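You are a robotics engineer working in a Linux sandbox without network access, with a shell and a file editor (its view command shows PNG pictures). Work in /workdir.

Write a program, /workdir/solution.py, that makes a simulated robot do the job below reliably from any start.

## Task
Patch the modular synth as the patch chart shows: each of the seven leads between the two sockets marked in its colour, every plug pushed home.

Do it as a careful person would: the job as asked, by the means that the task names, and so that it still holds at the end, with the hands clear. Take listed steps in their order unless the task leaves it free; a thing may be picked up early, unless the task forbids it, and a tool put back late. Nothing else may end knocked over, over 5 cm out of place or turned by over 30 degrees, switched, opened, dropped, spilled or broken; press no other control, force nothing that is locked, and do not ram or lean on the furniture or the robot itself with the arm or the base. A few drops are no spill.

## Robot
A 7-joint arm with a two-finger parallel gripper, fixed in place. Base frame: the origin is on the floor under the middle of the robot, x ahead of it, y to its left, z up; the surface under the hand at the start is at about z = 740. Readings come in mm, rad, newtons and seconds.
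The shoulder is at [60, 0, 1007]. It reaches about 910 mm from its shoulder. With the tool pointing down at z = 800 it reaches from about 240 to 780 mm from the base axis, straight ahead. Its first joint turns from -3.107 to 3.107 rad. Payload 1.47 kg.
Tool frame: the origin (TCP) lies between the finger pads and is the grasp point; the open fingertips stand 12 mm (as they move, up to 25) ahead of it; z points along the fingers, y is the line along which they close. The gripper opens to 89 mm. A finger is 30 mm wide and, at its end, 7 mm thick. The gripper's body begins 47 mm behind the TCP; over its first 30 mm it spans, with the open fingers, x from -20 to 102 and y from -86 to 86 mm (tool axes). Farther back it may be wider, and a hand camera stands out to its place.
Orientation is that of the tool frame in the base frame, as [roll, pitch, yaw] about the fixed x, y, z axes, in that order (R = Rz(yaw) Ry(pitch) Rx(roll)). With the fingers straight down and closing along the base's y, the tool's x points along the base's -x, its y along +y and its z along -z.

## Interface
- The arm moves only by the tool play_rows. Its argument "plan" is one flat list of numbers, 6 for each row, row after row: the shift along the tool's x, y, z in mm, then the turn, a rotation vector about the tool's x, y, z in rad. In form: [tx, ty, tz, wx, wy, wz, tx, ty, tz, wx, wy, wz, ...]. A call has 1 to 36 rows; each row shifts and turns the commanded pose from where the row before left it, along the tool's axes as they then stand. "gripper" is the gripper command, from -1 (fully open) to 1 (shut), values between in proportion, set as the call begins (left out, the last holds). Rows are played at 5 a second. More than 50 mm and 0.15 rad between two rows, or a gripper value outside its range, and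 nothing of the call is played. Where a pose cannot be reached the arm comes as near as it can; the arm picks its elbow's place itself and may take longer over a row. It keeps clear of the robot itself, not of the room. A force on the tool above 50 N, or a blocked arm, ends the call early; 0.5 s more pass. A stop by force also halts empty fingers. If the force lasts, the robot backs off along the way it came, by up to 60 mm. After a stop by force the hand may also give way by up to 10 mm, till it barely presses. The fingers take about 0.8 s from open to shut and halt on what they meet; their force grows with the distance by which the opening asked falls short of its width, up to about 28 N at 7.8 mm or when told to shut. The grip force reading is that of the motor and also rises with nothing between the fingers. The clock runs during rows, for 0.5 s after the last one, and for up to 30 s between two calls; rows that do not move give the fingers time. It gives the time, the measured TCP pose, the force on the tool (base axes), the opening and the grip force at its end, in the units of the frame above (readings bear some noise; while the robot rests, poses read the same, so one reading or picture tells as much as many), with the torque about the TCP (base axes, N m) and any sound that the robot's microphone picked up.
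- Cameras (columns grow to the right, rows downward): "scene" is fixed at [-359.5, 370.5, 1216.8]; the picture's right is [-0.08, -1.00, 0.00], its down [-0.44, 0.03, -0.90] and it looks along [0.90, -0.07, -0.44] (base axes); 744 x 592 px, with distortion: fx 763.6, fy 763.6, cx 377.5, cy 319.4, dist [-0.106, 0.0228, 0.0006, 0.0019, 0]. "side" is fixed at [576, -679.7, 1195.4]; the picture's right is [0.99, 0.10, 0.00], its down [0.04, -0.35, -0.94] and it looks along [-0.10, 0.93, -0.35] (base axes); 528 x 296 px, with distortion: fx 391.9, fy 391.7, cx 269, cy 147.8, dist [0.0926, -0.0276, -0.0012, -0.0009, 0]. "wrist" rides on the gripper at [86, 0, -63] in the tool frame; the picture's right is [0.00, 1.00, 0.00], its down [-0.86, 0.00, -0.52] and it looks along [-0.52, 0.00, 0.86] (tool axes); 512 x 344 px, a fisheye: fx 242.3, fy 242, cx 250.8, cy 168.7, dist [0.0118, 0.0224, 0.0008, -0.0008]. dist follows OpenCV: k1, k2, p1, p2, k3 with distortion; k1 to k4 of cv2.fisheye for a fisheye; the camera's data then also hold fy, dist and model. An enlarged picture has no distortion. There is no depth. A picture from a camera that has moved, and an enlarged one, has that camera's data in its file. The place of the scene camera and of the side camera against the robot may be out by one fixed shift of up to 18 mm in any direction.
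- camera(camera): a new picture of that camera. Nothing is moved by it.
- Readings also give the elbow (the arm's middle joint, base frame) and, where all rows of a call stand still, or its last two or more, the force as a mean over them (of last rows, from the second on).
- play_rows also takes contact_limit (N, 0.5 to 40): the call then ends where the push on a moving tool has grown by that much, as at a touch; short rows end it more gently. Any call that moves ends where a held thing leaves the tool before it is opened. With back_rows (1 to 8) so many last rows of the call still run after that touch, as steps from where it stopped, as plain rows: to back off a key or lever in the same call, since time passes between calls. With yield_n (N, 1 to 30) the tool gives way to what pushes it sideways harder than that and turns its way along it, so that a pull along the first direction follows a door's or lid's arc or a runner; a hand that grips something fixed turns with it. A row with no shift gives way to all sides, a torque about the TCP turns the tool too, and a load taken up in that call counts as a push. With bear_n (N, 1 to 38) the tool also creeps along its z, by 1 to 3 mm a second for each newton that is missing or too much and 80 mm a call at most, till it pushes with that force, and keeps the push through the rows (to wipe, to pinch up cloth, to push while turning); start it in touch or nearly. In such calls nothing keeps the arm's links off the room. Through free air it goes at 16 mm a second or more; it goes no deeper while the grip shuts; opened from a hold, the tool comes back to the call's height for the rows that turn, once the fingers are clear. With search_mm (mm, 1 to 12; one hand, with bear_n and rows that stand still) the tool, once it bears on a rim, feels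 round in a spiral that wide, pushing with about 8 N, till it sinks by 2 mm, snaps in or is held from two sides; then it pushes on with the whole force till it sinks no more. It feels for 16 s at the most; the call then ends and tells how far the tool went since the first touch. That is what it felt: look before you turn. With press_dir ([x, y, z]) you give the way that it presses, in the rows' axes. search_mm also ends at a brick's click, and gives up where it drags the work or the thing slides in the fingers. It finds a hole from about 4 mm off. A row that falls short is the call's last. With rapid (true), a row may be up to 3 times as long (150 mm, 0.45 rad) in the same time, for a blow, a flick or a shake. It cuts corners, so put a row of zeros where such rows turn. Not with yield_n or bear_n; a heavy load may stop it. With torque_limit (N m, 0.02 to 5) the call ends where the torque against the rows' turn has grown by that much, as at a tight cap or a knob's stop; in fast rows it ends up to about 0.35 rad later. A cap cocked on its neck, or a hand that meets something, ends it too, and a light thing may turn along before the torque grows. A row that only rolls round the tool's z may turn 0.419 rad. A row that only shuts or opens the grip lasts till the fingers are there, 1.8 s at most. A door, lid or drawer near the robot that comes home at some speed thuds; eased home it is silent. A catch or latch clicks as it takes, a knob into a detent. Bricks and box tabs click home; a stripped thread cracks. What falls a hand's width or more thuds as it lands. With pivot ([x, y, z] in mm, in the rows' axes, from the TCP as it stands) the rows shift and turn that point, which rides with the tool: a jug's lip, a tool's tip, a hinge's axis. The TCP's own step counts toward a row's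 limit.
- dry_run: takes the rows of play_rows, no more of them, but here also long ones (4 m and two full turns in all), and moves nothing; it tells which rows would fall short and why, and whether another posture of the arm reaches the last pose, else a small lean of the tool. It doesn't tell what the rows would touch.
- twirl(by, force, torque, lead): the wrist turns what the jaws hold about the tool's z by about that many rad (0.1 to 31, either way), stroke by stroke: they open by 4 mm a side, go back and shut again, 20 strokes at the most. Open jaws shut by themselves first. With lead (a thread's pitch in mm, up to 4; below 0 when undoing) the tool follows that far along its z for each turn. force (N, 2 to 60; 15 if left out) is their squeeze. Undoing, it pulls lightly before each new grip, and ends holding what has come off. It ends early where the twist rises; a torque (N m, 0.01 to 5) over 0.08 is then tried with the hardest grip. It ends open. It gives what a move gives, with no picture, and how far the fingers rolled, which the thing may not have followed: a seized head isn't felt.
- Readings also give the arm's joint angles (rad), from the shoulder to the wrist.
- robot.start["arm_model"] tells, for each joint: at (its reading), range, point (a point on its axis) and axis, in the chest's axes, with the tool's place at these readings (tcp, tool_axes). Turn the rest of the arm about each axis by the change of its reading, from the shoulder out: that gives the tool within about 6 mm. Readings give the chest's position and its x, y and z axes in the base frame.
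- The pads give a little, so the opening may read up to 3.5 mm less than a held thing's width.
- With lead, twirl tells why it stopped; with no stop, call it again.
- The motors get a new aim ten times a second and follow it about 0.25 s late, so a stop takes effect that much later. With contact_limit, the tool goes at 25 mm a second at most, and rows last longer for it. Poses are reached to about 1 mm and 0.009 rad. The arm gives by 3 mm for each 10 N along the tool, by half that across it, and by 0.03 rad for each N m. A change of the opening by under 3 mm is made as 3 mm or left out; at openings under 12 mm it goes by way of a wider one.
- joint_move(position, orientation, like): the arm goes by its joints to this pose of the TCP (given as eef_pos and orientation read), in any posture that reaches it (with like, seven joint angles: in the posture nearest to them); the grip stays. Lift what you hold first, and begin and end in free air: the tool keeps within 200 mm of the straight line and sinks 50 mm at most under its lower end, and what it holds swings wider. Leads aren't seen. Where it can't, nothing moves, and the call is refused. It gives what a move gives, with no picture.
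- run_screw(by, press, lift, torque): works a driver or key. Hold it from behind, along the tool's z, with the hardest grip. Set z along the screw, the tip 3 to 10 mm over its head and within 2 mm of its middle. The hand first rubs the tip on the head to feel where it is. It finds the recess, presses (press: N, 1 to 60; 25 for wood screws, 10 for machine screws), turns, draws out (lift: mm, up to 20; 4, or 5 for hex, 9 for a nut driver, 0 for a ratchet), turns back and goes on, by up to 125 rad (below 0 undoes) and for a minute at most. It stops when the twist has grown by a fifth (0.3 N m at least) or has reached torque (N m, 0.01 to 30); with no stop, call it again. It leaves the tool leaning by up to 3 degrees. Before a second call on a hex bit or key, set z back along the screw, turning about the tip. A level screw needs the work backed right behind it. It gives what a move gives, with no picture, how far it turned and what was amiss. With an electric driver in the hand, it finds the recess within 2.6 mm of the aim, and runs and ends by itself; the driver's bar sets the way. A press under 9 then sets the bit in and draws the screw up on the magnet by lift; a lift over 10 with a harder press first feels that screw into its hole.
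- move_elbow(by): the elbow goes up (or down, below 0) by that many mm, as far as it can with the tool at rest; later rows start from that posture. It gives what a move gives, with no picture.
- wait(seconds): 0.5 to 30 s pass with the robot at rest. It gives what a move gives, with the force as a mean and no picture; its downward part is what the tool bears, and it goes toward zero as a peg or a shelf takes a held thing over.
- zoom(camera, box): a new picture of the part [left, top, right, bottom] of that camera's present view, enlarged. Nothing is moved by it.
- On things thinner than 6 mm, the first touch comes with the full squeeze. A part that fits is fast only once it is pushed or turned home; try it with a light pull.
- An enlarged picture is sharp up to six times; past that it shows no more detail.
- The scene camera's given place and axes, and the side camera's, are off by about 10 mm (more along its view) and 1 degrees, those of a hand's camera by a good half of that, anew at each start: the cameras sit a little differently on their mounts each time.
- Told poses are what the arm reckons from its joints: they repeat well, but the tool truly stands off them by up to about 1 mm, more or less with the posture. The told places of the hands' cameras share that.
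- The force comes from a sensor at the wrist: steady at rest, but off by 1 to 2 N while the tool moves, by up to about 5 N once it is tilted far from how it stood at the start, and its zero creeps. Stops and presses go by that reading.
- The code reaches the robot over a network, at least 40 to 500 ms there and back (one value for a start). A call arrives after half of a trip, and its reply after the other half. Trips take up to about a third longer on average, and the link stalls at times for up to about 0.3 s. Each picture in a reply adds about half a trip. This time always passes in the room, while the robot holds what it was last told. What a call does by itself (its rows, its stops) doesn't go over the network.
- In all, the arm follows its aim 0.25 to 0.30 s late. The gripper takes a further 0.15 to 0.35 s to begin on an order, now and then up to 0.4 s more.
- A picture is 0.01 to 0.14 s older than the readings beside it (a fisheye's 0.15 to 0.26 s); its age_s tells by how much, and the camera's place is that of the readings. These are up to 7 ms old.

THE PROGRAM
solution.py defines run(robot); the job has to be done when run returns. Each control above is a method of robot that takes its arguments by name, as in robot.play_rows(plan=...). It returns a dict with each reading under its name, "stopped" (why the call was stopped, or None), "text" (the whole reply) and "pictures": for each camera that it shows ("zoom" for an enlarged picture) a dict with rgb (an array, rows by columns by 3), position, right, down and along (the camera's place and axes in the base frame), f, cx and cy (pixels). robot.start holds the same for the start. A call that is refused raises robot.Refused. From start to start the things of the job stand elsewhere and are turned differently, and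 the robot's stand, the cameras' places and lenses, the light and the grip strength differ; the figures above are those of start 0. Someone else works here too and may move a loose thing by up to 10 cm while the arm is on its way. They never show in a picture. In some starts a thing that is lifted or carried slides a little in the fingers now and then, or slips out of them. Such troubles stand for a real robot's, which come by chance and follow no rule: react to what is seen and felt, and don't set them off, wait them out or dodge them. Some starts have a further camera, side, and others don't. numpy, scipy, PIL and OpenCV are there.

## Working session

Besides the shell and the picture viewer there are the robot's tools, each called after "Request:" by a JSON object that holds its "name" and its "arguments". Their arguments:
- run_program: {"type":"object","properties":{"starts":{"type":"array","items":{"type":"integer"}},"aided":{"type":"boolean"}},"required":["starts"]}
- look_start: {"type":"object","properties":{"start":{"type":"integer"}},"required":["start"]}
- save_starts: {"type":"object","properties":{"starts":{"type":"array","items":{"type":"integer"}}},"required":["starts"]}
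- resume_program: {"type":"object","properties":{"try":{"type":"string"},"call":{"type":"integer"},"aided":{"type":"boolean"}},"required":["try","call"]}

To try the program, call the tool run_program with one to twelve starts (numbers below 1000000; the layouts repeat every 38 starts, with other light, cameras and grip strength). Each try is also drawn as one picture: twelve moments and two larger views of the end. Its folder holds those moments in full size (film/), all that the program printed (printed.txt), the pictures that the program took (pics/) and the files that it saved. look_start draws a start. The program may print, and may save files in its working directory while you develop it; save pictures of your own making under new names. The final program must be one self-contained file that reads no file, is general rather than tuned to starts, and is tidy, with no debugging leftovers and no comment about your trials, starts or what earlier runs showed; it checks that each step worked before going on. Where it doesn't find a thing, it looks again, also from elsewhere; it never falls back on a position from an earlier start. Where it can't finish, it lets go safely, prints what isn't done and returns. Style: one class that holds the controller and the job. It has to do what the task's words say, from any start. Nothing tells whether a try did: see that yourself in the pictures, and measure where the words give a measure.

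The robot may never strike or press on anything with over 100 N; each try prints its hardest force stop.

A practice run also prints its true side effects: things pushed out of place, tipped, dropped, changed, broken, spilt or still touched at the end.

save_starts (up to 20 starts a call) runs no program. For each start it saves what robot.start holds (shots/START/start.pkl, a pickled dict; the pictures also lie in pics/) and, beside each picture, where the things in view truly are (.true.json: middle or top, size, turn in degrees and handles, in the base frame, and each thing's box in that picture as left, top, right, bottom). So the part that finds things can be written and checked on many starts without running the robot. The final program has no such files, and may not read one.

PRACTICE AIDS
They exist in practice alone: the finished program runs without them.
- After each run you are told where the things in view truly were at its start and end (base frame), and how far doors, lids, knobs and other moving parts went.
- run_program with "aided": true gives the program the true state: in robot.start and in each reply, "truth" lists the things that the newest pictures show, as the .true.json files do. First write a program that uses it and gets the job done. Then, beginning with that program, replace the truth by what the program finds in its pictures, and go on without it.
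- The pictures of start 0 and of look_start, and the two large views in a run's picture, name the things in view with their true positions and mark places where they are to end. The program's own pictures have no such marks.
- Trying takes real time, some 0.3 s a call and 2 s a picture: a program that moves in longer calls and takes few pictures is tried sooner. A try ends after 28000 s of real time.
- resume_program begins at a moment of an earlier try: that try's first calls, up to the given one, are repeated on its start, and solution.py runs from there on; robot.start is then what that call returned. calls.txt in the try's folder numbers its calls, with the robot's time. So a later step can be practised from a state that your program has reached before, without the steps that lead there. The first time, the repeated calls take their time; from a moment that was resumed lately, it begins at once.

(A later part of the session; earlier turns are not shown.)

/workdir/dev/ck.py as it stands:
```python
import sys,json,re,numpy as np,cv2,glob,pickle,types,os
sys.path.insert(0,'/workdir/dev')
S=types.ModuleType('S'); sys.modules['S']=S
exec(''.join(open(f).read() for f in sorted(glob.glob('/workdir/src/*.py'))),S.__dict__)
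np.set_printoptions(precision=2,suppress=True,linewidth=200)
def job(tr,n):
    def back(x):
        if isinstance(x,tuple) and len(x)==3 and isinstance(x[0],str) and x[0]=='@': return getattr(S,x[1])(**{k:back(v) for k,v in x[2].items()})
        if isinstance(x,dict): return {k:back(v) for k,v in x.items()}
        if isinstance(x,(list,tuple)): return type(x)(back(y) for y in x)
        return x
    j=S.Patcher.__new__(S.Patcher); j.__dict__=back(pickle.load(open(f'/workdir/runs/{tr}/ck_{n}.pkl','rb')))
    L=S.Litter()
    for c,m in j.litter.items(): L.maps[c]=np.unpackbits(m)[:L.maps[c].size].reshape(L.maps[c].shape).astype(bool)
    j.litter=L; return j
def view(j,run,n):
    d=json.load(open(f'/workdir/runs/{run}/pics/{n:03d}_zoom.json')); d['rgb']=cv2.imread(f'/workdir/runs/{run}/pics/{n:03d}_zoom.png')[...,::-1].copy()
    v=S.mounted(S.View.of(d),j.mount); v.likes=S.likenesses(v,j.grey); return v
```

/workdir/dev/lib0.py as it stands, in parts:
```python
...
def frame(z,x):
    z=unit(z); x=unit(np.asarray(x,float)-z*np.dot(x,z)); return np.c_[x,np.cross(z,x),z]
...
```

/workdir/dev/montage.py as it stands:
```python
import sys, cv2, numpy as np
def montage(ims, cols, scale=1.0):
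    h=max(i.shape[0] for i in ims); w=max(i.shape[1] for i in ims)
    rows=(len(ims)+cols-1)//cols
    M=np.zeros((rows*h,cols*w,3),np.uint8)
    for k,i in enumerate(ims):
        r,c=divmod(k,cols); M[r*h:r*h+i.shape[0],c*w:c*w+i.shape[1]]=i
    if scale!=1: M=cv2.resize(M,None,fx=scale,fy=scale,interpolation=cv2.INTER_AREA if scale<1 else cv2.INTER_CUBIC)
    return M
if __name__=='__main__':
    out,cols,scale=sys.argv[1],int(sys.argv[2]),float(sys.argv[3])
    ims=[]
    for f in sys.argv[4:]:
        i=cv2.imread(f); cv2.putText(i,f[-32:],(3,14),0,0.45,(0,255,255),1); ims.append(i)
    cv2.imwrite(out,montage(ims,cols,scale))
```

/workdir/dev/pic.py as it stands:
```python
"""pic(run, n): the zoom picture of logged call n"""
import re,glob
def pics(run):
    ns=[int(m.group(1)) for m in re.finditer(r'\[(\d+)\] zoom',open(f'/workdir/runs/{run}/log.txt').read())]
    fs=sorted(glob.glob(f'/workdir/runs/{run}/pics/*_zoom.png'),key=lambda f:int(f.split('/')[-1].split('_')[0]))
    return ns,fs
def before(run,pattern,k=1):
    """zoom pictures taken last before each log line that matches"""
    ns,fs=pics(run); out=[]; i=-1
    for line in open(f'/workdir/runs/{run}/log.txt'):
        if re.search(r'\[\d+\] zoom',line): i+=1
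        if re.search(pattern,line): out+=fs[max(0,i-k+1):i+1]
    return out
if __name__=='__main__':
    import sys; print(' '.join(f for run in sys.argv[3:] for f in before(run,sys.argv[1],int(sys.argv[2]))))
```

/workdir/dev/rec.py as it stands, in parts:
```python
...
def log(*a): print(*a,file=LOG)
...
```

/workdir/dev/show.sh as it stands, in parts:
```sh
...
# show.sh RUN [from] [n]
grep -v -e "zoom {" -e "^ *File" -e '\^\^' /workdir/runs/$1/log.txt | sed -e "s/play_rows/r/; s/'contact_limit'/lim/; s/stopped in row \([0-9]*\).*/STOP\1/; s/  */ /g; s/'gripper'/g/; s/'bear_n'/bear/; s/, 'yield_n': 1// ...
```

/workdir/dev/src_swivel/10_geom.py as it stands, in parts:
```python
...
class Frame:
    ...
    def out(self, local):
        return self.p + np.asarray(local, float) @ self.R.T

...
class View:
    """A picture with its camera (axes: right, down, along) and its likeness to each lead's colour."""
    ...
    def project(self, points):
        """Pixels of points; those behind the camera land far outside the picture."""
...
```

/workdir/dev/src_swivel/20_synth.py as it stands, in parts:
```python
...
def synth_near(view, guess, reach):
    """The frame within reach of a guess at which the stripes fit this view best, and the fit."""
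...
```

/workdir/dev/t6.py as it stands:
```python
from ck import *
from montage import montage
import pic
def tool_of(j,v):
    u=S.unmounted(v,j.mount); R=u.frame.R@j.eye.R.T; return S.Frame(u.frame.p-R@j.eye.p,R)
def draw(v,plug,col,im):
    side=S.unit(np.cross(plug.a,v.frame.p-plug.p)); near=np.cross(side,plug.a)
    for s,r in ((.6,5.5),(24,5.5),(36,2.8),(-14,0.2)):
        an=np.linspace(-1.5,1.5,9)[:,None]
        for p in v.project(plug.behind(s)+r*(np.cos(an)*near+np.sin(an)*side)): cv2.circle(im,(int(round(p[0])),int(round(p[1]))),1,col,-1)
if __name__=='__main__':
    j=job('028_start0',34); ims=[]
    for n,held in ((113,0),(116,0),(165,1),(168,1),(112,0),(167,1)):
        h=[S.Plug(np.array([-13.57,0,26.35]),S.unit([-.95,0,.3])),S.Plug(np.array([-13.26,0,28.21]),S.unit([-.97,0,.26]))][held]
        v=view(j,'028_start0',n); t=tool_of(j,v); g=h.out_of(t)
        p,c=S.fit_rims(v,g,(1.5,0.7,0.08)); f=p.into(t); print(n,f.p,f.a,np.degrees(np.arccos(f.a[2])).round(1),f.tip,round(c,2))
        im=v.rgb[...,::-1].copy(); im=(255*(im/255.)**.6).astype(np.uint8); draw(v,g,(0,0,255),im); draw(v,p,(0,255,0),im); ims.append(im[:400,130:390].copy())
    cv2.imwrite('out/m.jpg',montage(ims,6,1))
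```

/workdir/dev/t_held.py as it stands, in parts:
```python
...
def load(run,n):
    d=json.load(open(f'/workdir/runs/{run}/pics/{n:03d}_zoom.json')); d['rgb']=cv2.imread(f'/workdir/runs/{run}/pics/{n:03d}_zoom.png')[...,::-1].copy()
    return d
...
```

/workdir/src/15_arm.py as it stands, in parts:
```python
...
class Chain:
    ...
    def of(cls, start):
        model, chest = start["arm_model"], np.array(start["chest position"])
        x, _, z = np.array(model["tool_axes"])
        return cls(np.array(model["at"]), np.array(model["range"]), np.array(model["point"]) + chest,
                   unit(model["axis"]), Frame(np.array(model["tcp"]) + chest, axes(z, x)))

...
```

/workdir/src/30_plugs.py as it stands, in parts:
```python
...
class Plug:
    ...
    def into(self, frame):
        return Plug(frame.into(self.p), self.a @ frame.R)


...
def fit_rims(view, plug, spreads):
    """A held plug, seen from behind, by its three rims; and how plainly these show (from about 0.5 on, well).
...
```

Request:
{"name": "run_program", "arguments": {"starts": [0,1,8,12]}}

```text
start 0: the program ran to its end; ended at 654 s after 436 calls; force stops 0; side effects: none; picture: runs/030_start0/film.png
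truly, at the start (base frame, mm): red patch lead middle [283.0, 505.0, 742.0]; red patch plug middle [331.0, 419.0, 745.0], turned -135.0 degrees; red patch plug middle [364.0, 448.0, 745.0], turned -135.0 degrees; yellow patch lead middle [489.0, -21.0, 742.0]; yellow patch plug middle [442.0, 67.0, 745.0], turned -162.0 degrees; yellow patch plug middle [485.0, 79.0, 745.0], turned -162.0 degrees; purple patch lead middle [802.0, -9.0, 742.0]; purple patch plug middle [735.0, 65.0, 745.0], turned -148.0 degrees; purple patch plug middle [773.0, 86.0, 745.0], turned -147.0 degrees; blue patch lead middle [153.0, 332.0, 742.0]; blue patch plug middle [233.0, 273.0, 745.0], turned -111.0 degrees; blue patch plug middle [250.0, 314.0, 745.0], turned -111.0 degrees; green patch lead middle [442.0, 588.0, 742.0]; green patch plug middle [495.0, 503.0, 745.0], turned -132.0 degrees; green patch plug middle [526.0, 534.0, 745.0], turned -132.0 degrees; orange patch lead middle [719.0, -47.0, 742.0]
truly, at the end (base frame, mm): red patch lead middle [376.0, 280.0, 795.0]; red patch plug middle [448.0, 298.0, 803.0], turned -130.0 degrees; red patch plug middle [302.0, 181.0, 746.0], turned 115.0 degrees; yellow patch lead middle [489.0, -22.0, 743.0]; yellow patch plug middle [441.0, 65.0, 746.0], turned -164.0 degrees; yellow patch plug middle [485.0, 79.0, 746.0], turned -165.0 degrees; purple patch lead middle [482.0, 320.0, 863.0]; purple patch plug middle [395.0, 344.0, 803.0], turned 55.0 degrees; purple patch plug middle [527.0, 230.0, 803.0], turned -130.0 degrees; blue patch lead middle [153.0, 332.0, 742.0]; blue patch plug middle [233.0, 273.0, 745.0], turned -111.0 degrees; blue patch plug middle [250.0, 314.0, 745.0], turned -111.0 degrees; green patch lead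 middle [442.0, 588.0, 742.0]; green patch plug middle [495.0, 503.0, 745.0], turned -132.0 degrees; green patch plug middle [526.0, 534.0, 745.0], turned -132.0 degrees; orange patch lead middle [719.0, -47.0, 742.0]
purple [1, 1] 245; red lead: no socket is seen
red lead: the red plug could not be taken
red [0, 1] 654;

start 1: the program ran to its end; ended at 532 s after 357 calls; force stops 0; side effects: none; picture: runs/030_start1/film.png
truly, at the start (base frame, mm): red patch lead middle [328.0, 577.0, 744.0]; red patch plug middle [381.0, 492.0, 745.0], turned -138.0 degrees; red patch plug middle [408.0, 523.0, 745.0], turned -50.0 degrees; yellow patch lead middle [671.0, -27.0, 742.0]; yellow patch plug middle [603.0, 46.0, 745.0], turned -148.0 degrees; yellow patch plug middle [641.0, 68.0, 745.0], turned -147.0 degrees; purple patch lead middle [867.0, 93.0, 742.0]; purple patch plug middle [790.0, 156.0, 745.0], turned -140.0 degrees; purple patch plug middle [825.0, 183.0, 745.0], turned -139.0 degrees; blue patch lead middle [307.0, 375.0, 742.0]; blue patch plug middle [372.0, 300.0, 745.0], turned -124.0 degrees; blue patch plug middle [398.0, 335.0, 745.0], turned -124.0 degrees; green patch lead middle [374.0, 606.0, 744.0]; green patch plug middle [451.0, 551.0, 745.0], turned -109.0 degrees; green patch plug middle [476.0, 585.0, 745.0], turned -131.0 degrees; orange patch lead middle [794.0, 31.0, 742.0]
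truly, at the end (base frame, mm): red patch lead middle [482.0, 378.0, 792.0]; red patch plug middle [532.0, 403.0, 803.0], turned -135.0 degrees; red patch plug middle [462.0, 251.0, 745.0], turned -175.0 degrees; yellow patch lead middle [671.0, -27.0, 742.0]; yellow patch plug middle [603.0, 46.0, 745.0], turned -150.0 degrees; yellow patch plug middle [641.0, 68.0, 745.0], turned -150.0 degrees; purple patch lead middle [541.0, 382.0, 883.0]; purple patch plug middle [483.0, 453.0, 803.0], turned 39.0 degrees; purple patch plug middle [606.0, 328.0, 803.0], turned -133.0 degrees; blue patch lead middle [307.0, 374.0, 742.0]; blue patch plug middle [372.0, 298.0, 745.0], turned -127.0 degrees; blue patch plug middle [398.0, 335.0, 745.0], turned -127.0 degrees; green patch lead middle [358.0, 506.0, 745.0]; green patch plug middle [448.0, 541.0, 746.0], turned 121.0 degrees; green patch plug middle [442.0, 555.0, 746.0], turned 107.0 degrees; orange patch lead middle [790.0, 29.0, 742.0]
purple [1, 1] 229; red lead: no socket is seen
red lead: the red plug could not be taken
red [0, 1] 531;

start 8: the program ran to its end; ended at 270 s after 240 calls; force stops 0; side effects: none; picture: runs/030_start8/film.png
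truly, at the start (base frame, mm): red patch lead middle [515.0, 183.0, 742.0]; red patch plug middle [482.0, 90.0, 745.0], turned 175.0 degrees; red patch plug middle [525.0, 85.0, 745.0], turned 175.0 degrees; yellow patch lead middle [317.0, -362.0, 742.0]; yellow patch plug middle [270.0, -274.0, 745.0], turned -162.0 degrees; yellow patch plug middle [313.0, -262.0, 745.0], turned -161.0 degrees; purple patch lead middle [511.0, -578.0, 743.0]; purple patch plug middle [521.0, -479.0, 745.0], turned -109.0 degrees; purple patch plug middle [563.0, -492.0, 745.0], turned -180.0 degrees; blue patch lead middle [374.0, 20.0, 742.0]; blue patch plug middle [319.0, -62.0, 745.0], turned 161.0 degrees; blue patch plug middle [360.0, -78.0, 745.0], turned 160.0 degrees; green patch lead middle [592.0, 182.0, 742.0]; green patch plug middle [593.0, 83.0, 745.0], turned -163.0 degrees; green patch plug middle [636.0, 93.0, 745.0], turned -163.0 degrees; orange patch lead middle [530.0, -508.0, 743.0]
truly, at the end (base frame, mm): red patch lead middle [249.0, -30.0, 697.0]; red patch plug middle [321.0, 71.0, 746.0], turned 130.0 degrees; red patch plug middle [239.0, -44.0, 555.0], turned 147.0 degrees; yellow patch lead middle [317.0, -362.0, 742.0]; yellow patch plug middle [270.0, -274.0, 745.0], turned -162.0 degrees; yellow patch plug middle [313.0, -262.0, 745.0], turned -161.0 degrees; purple patch lead middle [514.0, -109.0, 883.0]; purple patch plug middle [491.0, -23.0, 803.0], turned 159.0 degrees; purple patch plug middle [492.0, -198.0, 803.0], turned 140.0 degrees; blue patch lead middle [374.0, 19.0, 742.0]; blue patch plug middle [319.0, -64.0, 745.0], turned 158.0 degrees; blue patch plug middle [363.0, -80.0, 745.0], turned 162.0 degrees; green patch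 lead middle [592.0, 182.0, 742.0]; green patch plug middle [593.0, 83.0, 745.0], turned -163.0 degrees; green patch plug middle [636.0, 93.0, 745.0], turned -163.0 degrees; orange patch lead middle [409.0, -499.0, 743.0]
purple [1, 1] 204; red lead: there is no clear way
red lead: there is no clear way
red [0, 0] 270;

start 12: the program ran to its end; ended at 349 s after 255 calls; force stops 0; side effects: none; picture: runs/030_start12/film.png
truly, at the start (base frame, mm): red patch lead middle [404.0, 240.0, 742.0]; red patch plug middle [413.0, 141.0, 745.0], turned -159.0 degrees; red patch plug middle [455.0, 154.0, 745.0], turned -160.0 degrees; yellow patch lead middle [244.0, -307.0, 742.0]; yellow patch plug middle [266.0, -209.0, 745.0], turned 157.0 degrees; yellow patch plug middle [306.0, -228.0, 745.0], turned 158.0 degrees; purple patch lead middle [503.0, -485.0, 742.0]; purple patch plug middle [475.0, -390.0, 745.0], turned -174.0 degrees; purple patch plug middle [518.0, -386.0, 745.0], turned -173.0 degrees; blue patch lead middle [231.0, 91.0, 742.0]; blue patch plug middle [243.0, -8.0, 745.0], turned -158.0 degrees; blue patch plug middle [285.0, 7.0, 745.0], turned -158.0 degrees; green patch lead middle [512.0, 201.0, 742.0]; green patch plug middle [490.0, 103.0, 745.0], turned -177.0 degrees; green patch plug middle [534.0, 103.0, 745.0], turned -177.0 degrees; orange patch lead middle [407.0, -493.0, 742.0]
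truly, at the end (base frame, mm): red patch lead middle [428.0, 8.0, 835.0]; red patch plug middle [435.0, -63.0, 803.0], turned -159.0 degrees; red patch plug middle [340.0, -4.0, 757.0], turned -50.0 degrees; yellow patch lead middle [246.0, -308.0, 743.0]; yellow patch plug middle [282.0, -220.0, 746.0], turned -38.0 degrees; yellow patch plug middle [306.0, -228.0, 745.0], turned 154.0 degrees; purple patch lead middle [466.0, -84.0, 877.0]; purple patch plug middle [429.0, -168.0, 803.0], turned -2.0 degrees; purple patch plug middle [439.0, 6.0, 803.0], turned -69.0 degrees; blue patch lead middle [231.0, 91.0, 742.0]; blue patch plug middle [243.0, -8.0, 745.0], turned -158.0 degrees; blue patch plug middle [285.0, 7.0, 745.0], turned -161.0 degrees; green patch lead middle [512.0, 201.0, 742.0]; green patch plug middle [490.0, 103.0, 745.0], turned -177.0 degrees; green patch plug middle [534.0, 103.0, 745.0], turned -177.0 degrees; orange patch lead middle [407.0, -493.0, 742.0]
purple [1, 1] 199; red lead: there is no clear way
red lead: there is no clear way
red [0, 1] 348;
```

```bash
cd /workdir; cat > dev/hi.sh <<'E'
#!/bin/bash
# hi.sh RUN [from-pattern] [n]: high-level log
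awk -v pat="${2:-CK .* prepared}" '$0~pat{f=1} f' /workdir/runs/$1/log.txt | awk '
/^   \[[0-9]+ t=/{match($0,/[0-9]+/); n=substr($0,RSTART,RLENGTH); if($0~/snap|thud|click|force/) print "  ",n,substr($0,index($0,"F="),30),substr($0,length($0)-40); next}
/REFUSED/{print "   REF",n; next}
/^(! |CK |> (let_go|tug|lay_down|survey|push_home|set_in)|< (best_grip|approach_to|plugs_near|push_home|handy_spot|fit_rims))/{print n,$0}' | sed -e 's/  */ /g; s/,\[V,V\]//g; s/Plug//g; s/\.\([0-9]\)[0-9]\([] ]\)/.\1\2/g; s/fit_rims.*,\([0-9.]*\)\]$/rims \1/' | cut -c1-150 | awk '/rims/{r=r" "$NF; next} {if(r){print "   rims"r; r=""} print}' | head -${3:-60}
E
chmod +x dev/hi.sh; for s in 0 8 12; do echo == $s; dev/hi.sh 030_start$s 'CK .* purple' 34; done; ls runs/030_start0/*.jpg | xargs -n1 basename | tr '\n' ' '
```

```text
== 0
 CK 156 purple
163 < plugs_near [[([371.6 440.4 745.2],[ 0.6 -0.7 0. ])],[([338.9 411.0 745.2 ],[ 0.6 -0.7 0. ])]]
163 < best_grip [([338.9 411.0 745.2 ],[ 0.6 -0.7 0. ]),Grip(89,-1,27,0)]
 170 F=[0.6, -0.4, 0.0] w=22.1 q=[1 the tool changed by as much as was aske 
174 > lay_down red
174 < handy_spot ([189.1 234.5 745.6],[-0.8 0.5 0. ])
 183 F=[-0.3, -1.9, 5.8] w=9.9 q=[1 the tool changed by as much as was aske 
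190 < plugs_near [[([188.7 230.2 745.2],[-0.9 0.0 -0.1])]]
190 < best_grip [([188.7 230.2 745.2],[-0.9 0.0 -0.1]),Grip(75,-1,28,0)]
 197 F=[1.3, -0.6, 0.6] w=22.1 q=[0 the tool changed by as much as was aske 
   rims 1.0
201 < approach_to [0.85,[-0.1 0.9 0.5 2.7 -0.3 -1.3 -0.6 ]]
 REF 209
211 > set_in red [1,2] 0.85
   rims 1.9 1.9
 219 F=[1.1, 1.4, -2.7] w=9.9 q=[0. the tool changed by as much as was aske 
 220 F=[1.0, 1.8, -2.9] w=9.9 q=[0. n the tool changed by as much as was ask 
   rims 1.6
220 > push_home [448.1 299.2 792.8] 9.49
 227 F=[-2.9, -1.5, 29.7] w=7.2 q=[ , 0.8, -0.4, 2.6, -0.3, -1.6, 0.2] snap 
230 < push_home True
242 < plugs_near []
242 > survey [[0,-120],[-290,-10],[290,-10]]
257 < plugs_near [[([312.7 303.6 744. ],[-0.6 -0.6 -0.4])]]
257 < best_grip [([312.7 303.6 744. ],[-0.6 -0.6 -0.4]),Grip(75,-1,20,0)]
268 > lay_down red
268 < handy_spot ([273.3 194.1 745.6],[-1. 0. 0.])
 273 F=[1.1, -1.0, 0.1] w=9.9 q=[0. the tool changed by as much as was aske 
280 < plugs_near [[([277.6 181.0 745.1],[-0.7 -0.6 -0. ])]]
280 < best_grip [([277.6 181.0 745.1],[-0.7 -0.6 -0. ]),Grip(89,-1,27,0)]
 287 F=[0.5, -0.5, -0.5] w=22.1 q=[ the tool changed by as much as was aske 
291 > lay_down red
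291 < handy_spot ([302.0 135.8 745.6],[-0.5 -0.8 0. ])
 296 F=[0.8, -0.1, -0.1] w=9.9 q=[0 the tool changed by as much as was aske 
== 8
 CK 156 purple
165 < plugs_near [[([522.9 72.4 745.2],[-0.1 -0.9 0. ])],[([479.2 77.8 745.3],[-0.1 -0.9 0. ])]]
165 < best_grip [([479.2 77.8 745.3],[-0.1 -0.9 0. ]),Grip(89,1,27,0)]
 172 F=[-0.4, 0.3, -0.3] w=22.0 q=[ the tool changed by as much as was aske 
176 > lay_down red
176 < handy_spot ([320.4 87.5 745.8],[0. 1. 0.])
 185 F=[-0.1, 0.1, -0.4] w=9.9 q=[0 the tool changed by as much as was aske 
192 < plugs_near [[([329.5 77.8 745.0],[0.7 0.6 0. ])]]
192 < best_grip [([329.5 77.8 745.0],[0.7 0.6 0. ]),Grip(75,-1,28,0)]
 REF 192
 REF 192
 REF 192
 REF 192
 REF 192
 REF 192
 REF 192
 REF 192
 REF 192
 REF 192
 REF 192
 REF 192
 REF 192
 REF 192
 REF 192
192 ! grasp Failed: there is no clear way
192 ! take Failed: there is no clear way
192 ! plug_in Failed: there is no clear way
192 > let_go red
201 < plugs_near [[([328.5 76.9 745.3],[0.7 0.6 0.0])]]
201 < best_grip [([328.5 76.9 745.3],[0.7 0.6 0.0]),Grip(75,-1,28,0)]
 REF 201
 REF 201
 REF 201
 REF 201
== 12
 CK 140 purple
150 < plugs_near [[([457.9 144.0 745.1],[ 0.3 -0.9 -0. ])],[([415.9 130.5 745.1],[ 0.3 -0.9 -0. ])]]
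150 < best_grip [([415.9 130.5 745.1],[ 0.3 -0.9 -0. ]),Grip(89,1,27,0)]
 157 F=[-0.2, -0.5, 0.5] w=22.1 q=[ the tool changed by as much as was aske 
161 > lay_down red
161 < handy_spot ([ 270.8 -411.7 745.7],[-0. -1. 0.])
 171 F=[-0.3, -0.1, 0.5] w=9.9 q=[- the tool changed by as much as was aske 
178 < plugs_near [[([ 272.1 -409.8 745. ],[ 0.0 -0.9 -0.1])]]
178 < best_grip [([ 272.1 -409.8 745. ],[ 0.0 -0.9 -0.1]),Grip(75,-1,28,0)]
 185 F=[-0.1, -0.4, 0.1] w=22.1 q=[ the tool changed by as much as was aske 
   rims 1.1
189 < approach_to [0.29,[-1.1 0.8 0.2 2.8 -1.0 -1.2 -0.5]]
202 > set_in red [1,2] 0.29
   rims 1.9 1.8 1.5
213 > push_home [434.2 -62.9 793.2] 11.75
 221 F=[-3.0, -2.8, 21.6] w=6.7 q=[ , 0.8, 0.1, 2.9, -1.1, -1.4, -0.5] snap 
226 < push_home True
235 < plugs_near [[([333.0 -7.4 749.4],[-0.6 -0.2 -0.6])]]
235 < best_grip [([333.0 -7.4 749.4],[-0.6 -0.2 -0.6]),Grip(75,-1,28,35)]
235 ! grasp Failed: there is no clear way
235 ! take Failed: there is no clear way
235 ! plug_in Failed: there is no clear way
235 > let_go red
244 < plugs_near [[([333.4 -7. 749.2],[-0.7 -0.2 -0.6])]]
244 < best_grip [([333.4 -7. 749.2],[-0.7 -0.2 -0.6]),Grip(75,-1,28,35)]
244 ! grasp Failed: there is no clear way
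244 ! take Failed: there is no clear way
244 ! plug_in Failed: there is no clear way
244 > let_go red
247 CK 248 red
d_0049_grasp.jpg d_0075_grasp.jpg d_0088_bring.jpg d_0110_push_home.jpg d_0127_grasp.jpg d_0136_bring.jpg d_0156_push_home.jpg d_0173_grasp.jpg d_0200_grasp.jpg d_0212_bring.jpg d_0231_push_home.jpg d_0267_grasp.jpg d_0290_grasp.jpg d_0313_grasp.jpg d_0322_bring.jpg d_0334_let_go.jpg d_0349_grasp.jpg d_0372_grasp.jpg d_0395_grasp.jpg d_0418_grasp.jpg d_0429_let_go.jpg 
```

```bash
cd /workdir; sed -i 's#if($0~/snap|thud|click|force/) print "  ",n,substr($0,index($0,"F="),30),substr($0,length($0)-40); next#if($0~/thud|click|force on the tool (rose|above|went)|blocked|left the/) print "  ",n,substr($0,length($0)-60); next#; s#/REFUSED/{print "   REF",n; next}#/REFUSED/{if(n!=last) print "   REF",n,substr($0,length($0)-38); last=n; next}#' dev/hi.sh; dev/hi.sh 030_start0 'CK .* purple' 70 | tail -n +22 | head -22; grep -h REFUSED runs/030_start{8,0,1,12}/log.txt | cut -c1-20,55-120 | uniq | head -24; R=runs/030_start; python3 dev/montage.py dev/out/m.jpg 4 0.5 ${R}0/d_0{156,212,231,267,290,313,322,429}* $(ls ${R}1/d_*push_home* | tail -1) $(ls ${R}1/d_*bring* | tail -1) $(ls ${R}12/d_*push_home* | tail -1) $(ls ${R}8/d_*let_go* | tail -1)
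```

```text
280 < best_grip [([277.6 181.0 745.1],[-0.7 -0.6 -0. ]),Grip(89,-1,27,0)]
291 > lay_down red
291 < handy_spot ([302.0 135.8 745.6],[-0.5 -0.8 0. ])
303 < plugs_near [[([316.6 147.9 745.0],[-0.4 -0.9 -0. ])]]
303 < best_grip [([316.6 147.9 745.0],[-0.4 -0.9 -0. ]),Grip(75,-1,28,8)]
   rims 1.1
314 < approach_to [1.03,[-0.1 0.8 0.4 2.6 -0.6 -1.3 -0.5]]
321 > set_in red [1,1] 1.03
321 ! socket_in Failed: no socket is seen
321 ! aim Failed: no socket is seen
321 ! set_in Failed: no socket is seen
321 ! plug_in Failed: no socket is seen
321 > let_go red
321 > lay_down red
321 < handy_spot ([386.2 95.4 745.6],[-0. -1. 0.])
 REF 326 ng [ 0.4 -0.3 0.1 2.8 -0.4 0.5 -0.7]
339 < plugs_near [[([405.9 168.9 745.2],[-0.4 -0.8 -0.1])]]
339 < best_grip [([405.9 168.9 745.2],[-0.4 -0.8 -0.1]),Grip(89,1,27,0)]
350 > lay_down red
350 < handy_spot ([324.6 116.0 745.6],[-0.5 -0.8 0. ])
362 < plugs_near [[([375.5 175.8 745.0],[-0.6 -0.7 -0.0])]]
362 < best_grip [([375.5 175.8 745.0],[-0.6 -0.7 -0.0]),Grip(105,1,4,0)]
   [26] joint_move Ring [-0.6 -1.  -0.   2.6  0.   1.3 -0.2]
   [84] joint_move Ring [-1.   0.2  0.1  2.8 -0.8 -1.  -0.2]
   [84] joint_move Ring [-1.1  0.3  0.2  2.8 -0.9 -1.  -0.2]
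   [84] joint_move Ring [-1.   0.2  0.1  2.8 -0.8 -0.9 -0.2]
   [84] joint_move Ring [-1.1  0.4  0.2  2.7 -0.9 -1.1 -0.2]
   [194] joint_move hing [-0.6 -1.1  1.   3.   1.2  1.1  1.2]
   [194] joint_move hing [-0.6 -1.2  1.   3.   1.3  1.1  1.4]
   [194] joint_move hing [-0.6 -1.1  0.9  3.   1.1  1.1  1. ]
   [194] joint_move hing [-0.7 -1.2  1.1  3.1  1.3  1.2  1.6]
   [194] joint_move hing [-0.5 -1.1  0.9  3.   1.1  1.   0.8]
   [194] joint_move hing [-0.6 -1.1  1.   3.   1.2  1.1  1.2]
   [194] joint_move hing [-0.6 -1.2  1.   3.   1.3  1.1  1.4]
   [194] joint_move hing [-0.6 -1.1  0.9  3.   1.1  1.1  1. ]
   [194] joint_move hing [-0.7 -1.2  1.1  3.1  1.3  1.2  1.6]
   [194] joint_move hing [-0.5 -1.1  0.9  3.   1.1  1.   0.8]
   [194] joint_move hing [-0.6 -1.6  0.5  3.   0.9  1.4  1.7]
   [194] joint_move hing [-0.6 -1.5  0.7  3.1  1.   1.4  1.7]
   [194] joint_move hing [-0.6 -1.7  0.5  2.9  0.9  1.4  1.7]
   [194] joint_move hing [-0.6 -1.4  0.9  3.1  1.2  1.3  1.7]
   [194] joint_move hing [-0.7 -1.8  0.4  2.9  0.8  1.4  1.7]
   [203] joint_move hing [-0.7 -1.1  1.   3.   1.2  1.1  1.3]
   [203] joint_move hing [-0.7 -1.2  1.   3.   1.2  1.2  1.4]
   [203] joint_move hing [-0.7 -1.1  1.   3.   1.1  1.1  1.3]
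   [203] joint_move hing [-0.7 -1.2  1.1  3.   1.3  1.2  1.5]
```

View /workdir/dev/out/m.jpg

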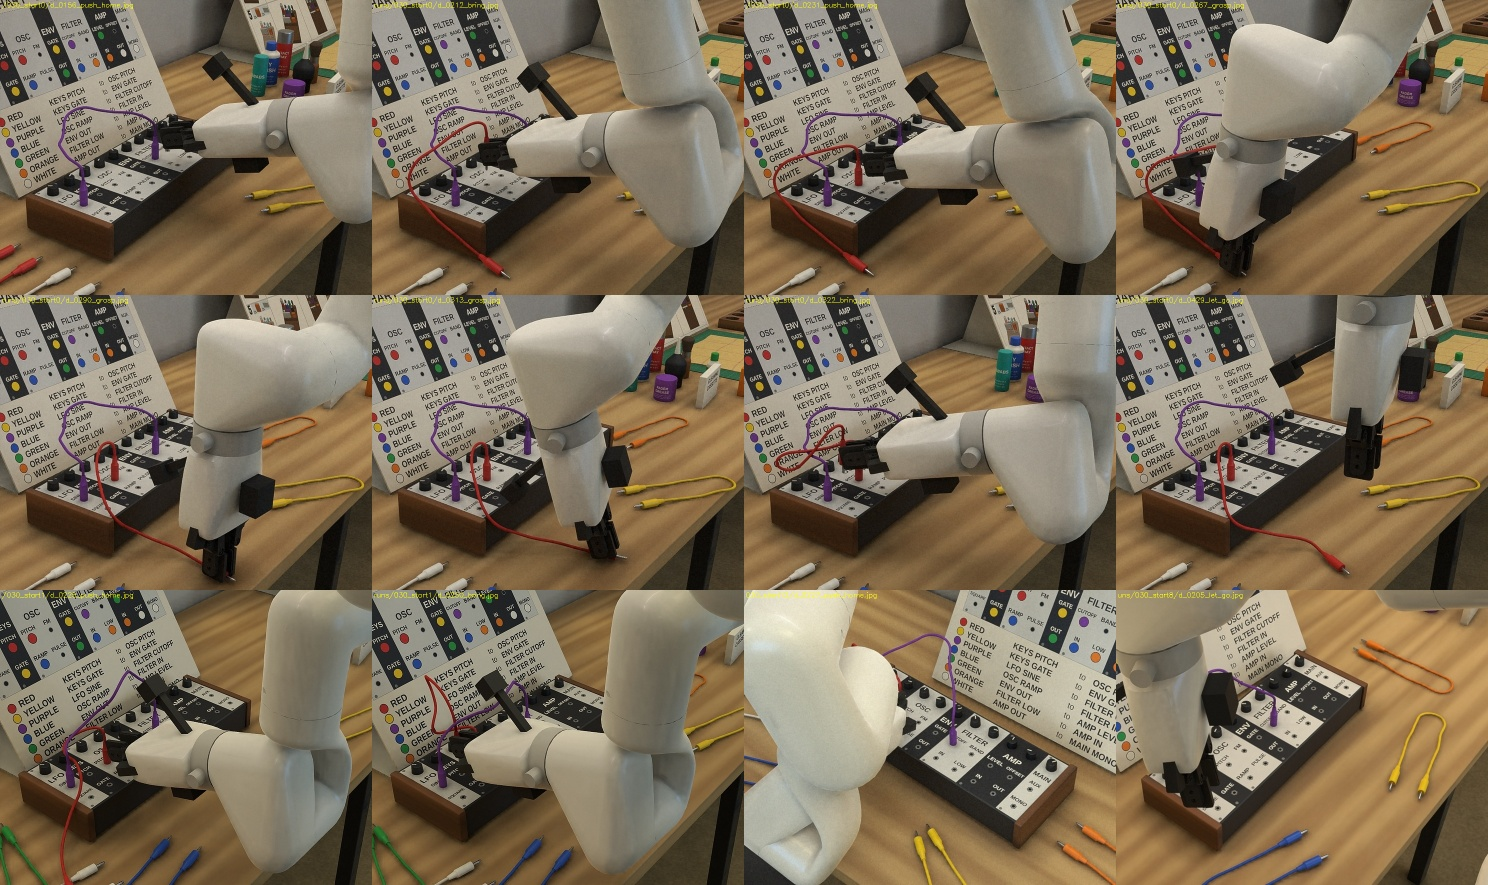

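```bash
cd /workdir/dev; cat > t7.py <<'E'
from ck import *
import pic
from t6 import tool_of
from montage import montage
def scene_pair(run,n):
    ns,fs=pic.pics(run); i=ns.index(n)
    return fs[i],fs[i+1]
j=job('030_start0',34); ims=[]
for n in (212,):
    a,b=scene_pair('030_start0',n)
    w=view(j,'030_start0',int(b.split('/')[-1][:3])); t=tool_of(j,w)
    d=json.load(open(a[:-3]+'json')); d['rgb']=cv2.imread(a)[...,::-1].copy(); v=S.View.of(d)
    # correct by the camera's shift: use sockets
    sy=S.synth_near(v,j.room.synth,30)[0]; off=sy.p-j.room.synth.p; print(off)
    im=cv2.resize((255*(v.rgb[...,::-1]/255.)**.55).astype(np.uint8),None,fx=2.5,fy=2.5,interpolation=cv2.INTER_CUBIC)
    ys=np.sign(t.into(v.frame.p)[1]); print(t.into(v.frame.p))
    def P(p): return tuple(np.round((v.project(t.out(p)+off)+.5)*2.5).astype(int))
    for x in range(60,131,10): cv2.line(im,P([x,14*ys,-30]),P([x,14*ys,-120]),(0,255,0) if x%50==0 else (0,140,0),1)
    for z in range(-120,-29,10): cv2.line(im,P([60,14*ys,z]),P([130,14*ys,z]),(0,255,0) if z%50==0 else (0,140,0),1)
    for p in ([15,13.5*ys,25.5],[-15,13.5*ys,25.5],[86,0,-63],[-58,22*ys,-72],[-58,22*ys,-122],[22,53*ys,-42],[-22,53*ys,-42]): cv2.circle(im,P(p),3,(0,0,255),-1)
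    c=np.array(P([30,0,-50])); ims.append(im[max(0,c[1]-380):c[1]+330,max(0,c[0]-330):c[0]+400])
f=pic.before('030_start0','! socket_in',1)+pic.before('030_start1','! socket_in',1)
ims.append(np.vstack([cv2.resize(cv2.imread(x),None,fx=.69,fy=.69) for x in f]))
cv2.imwrite('out/m.jpg',montage(ims,2,1))
E
python3 t7.py
```

```text
[-6. -8.  0.]
[ 206.63 -653.99 -547.67]
```

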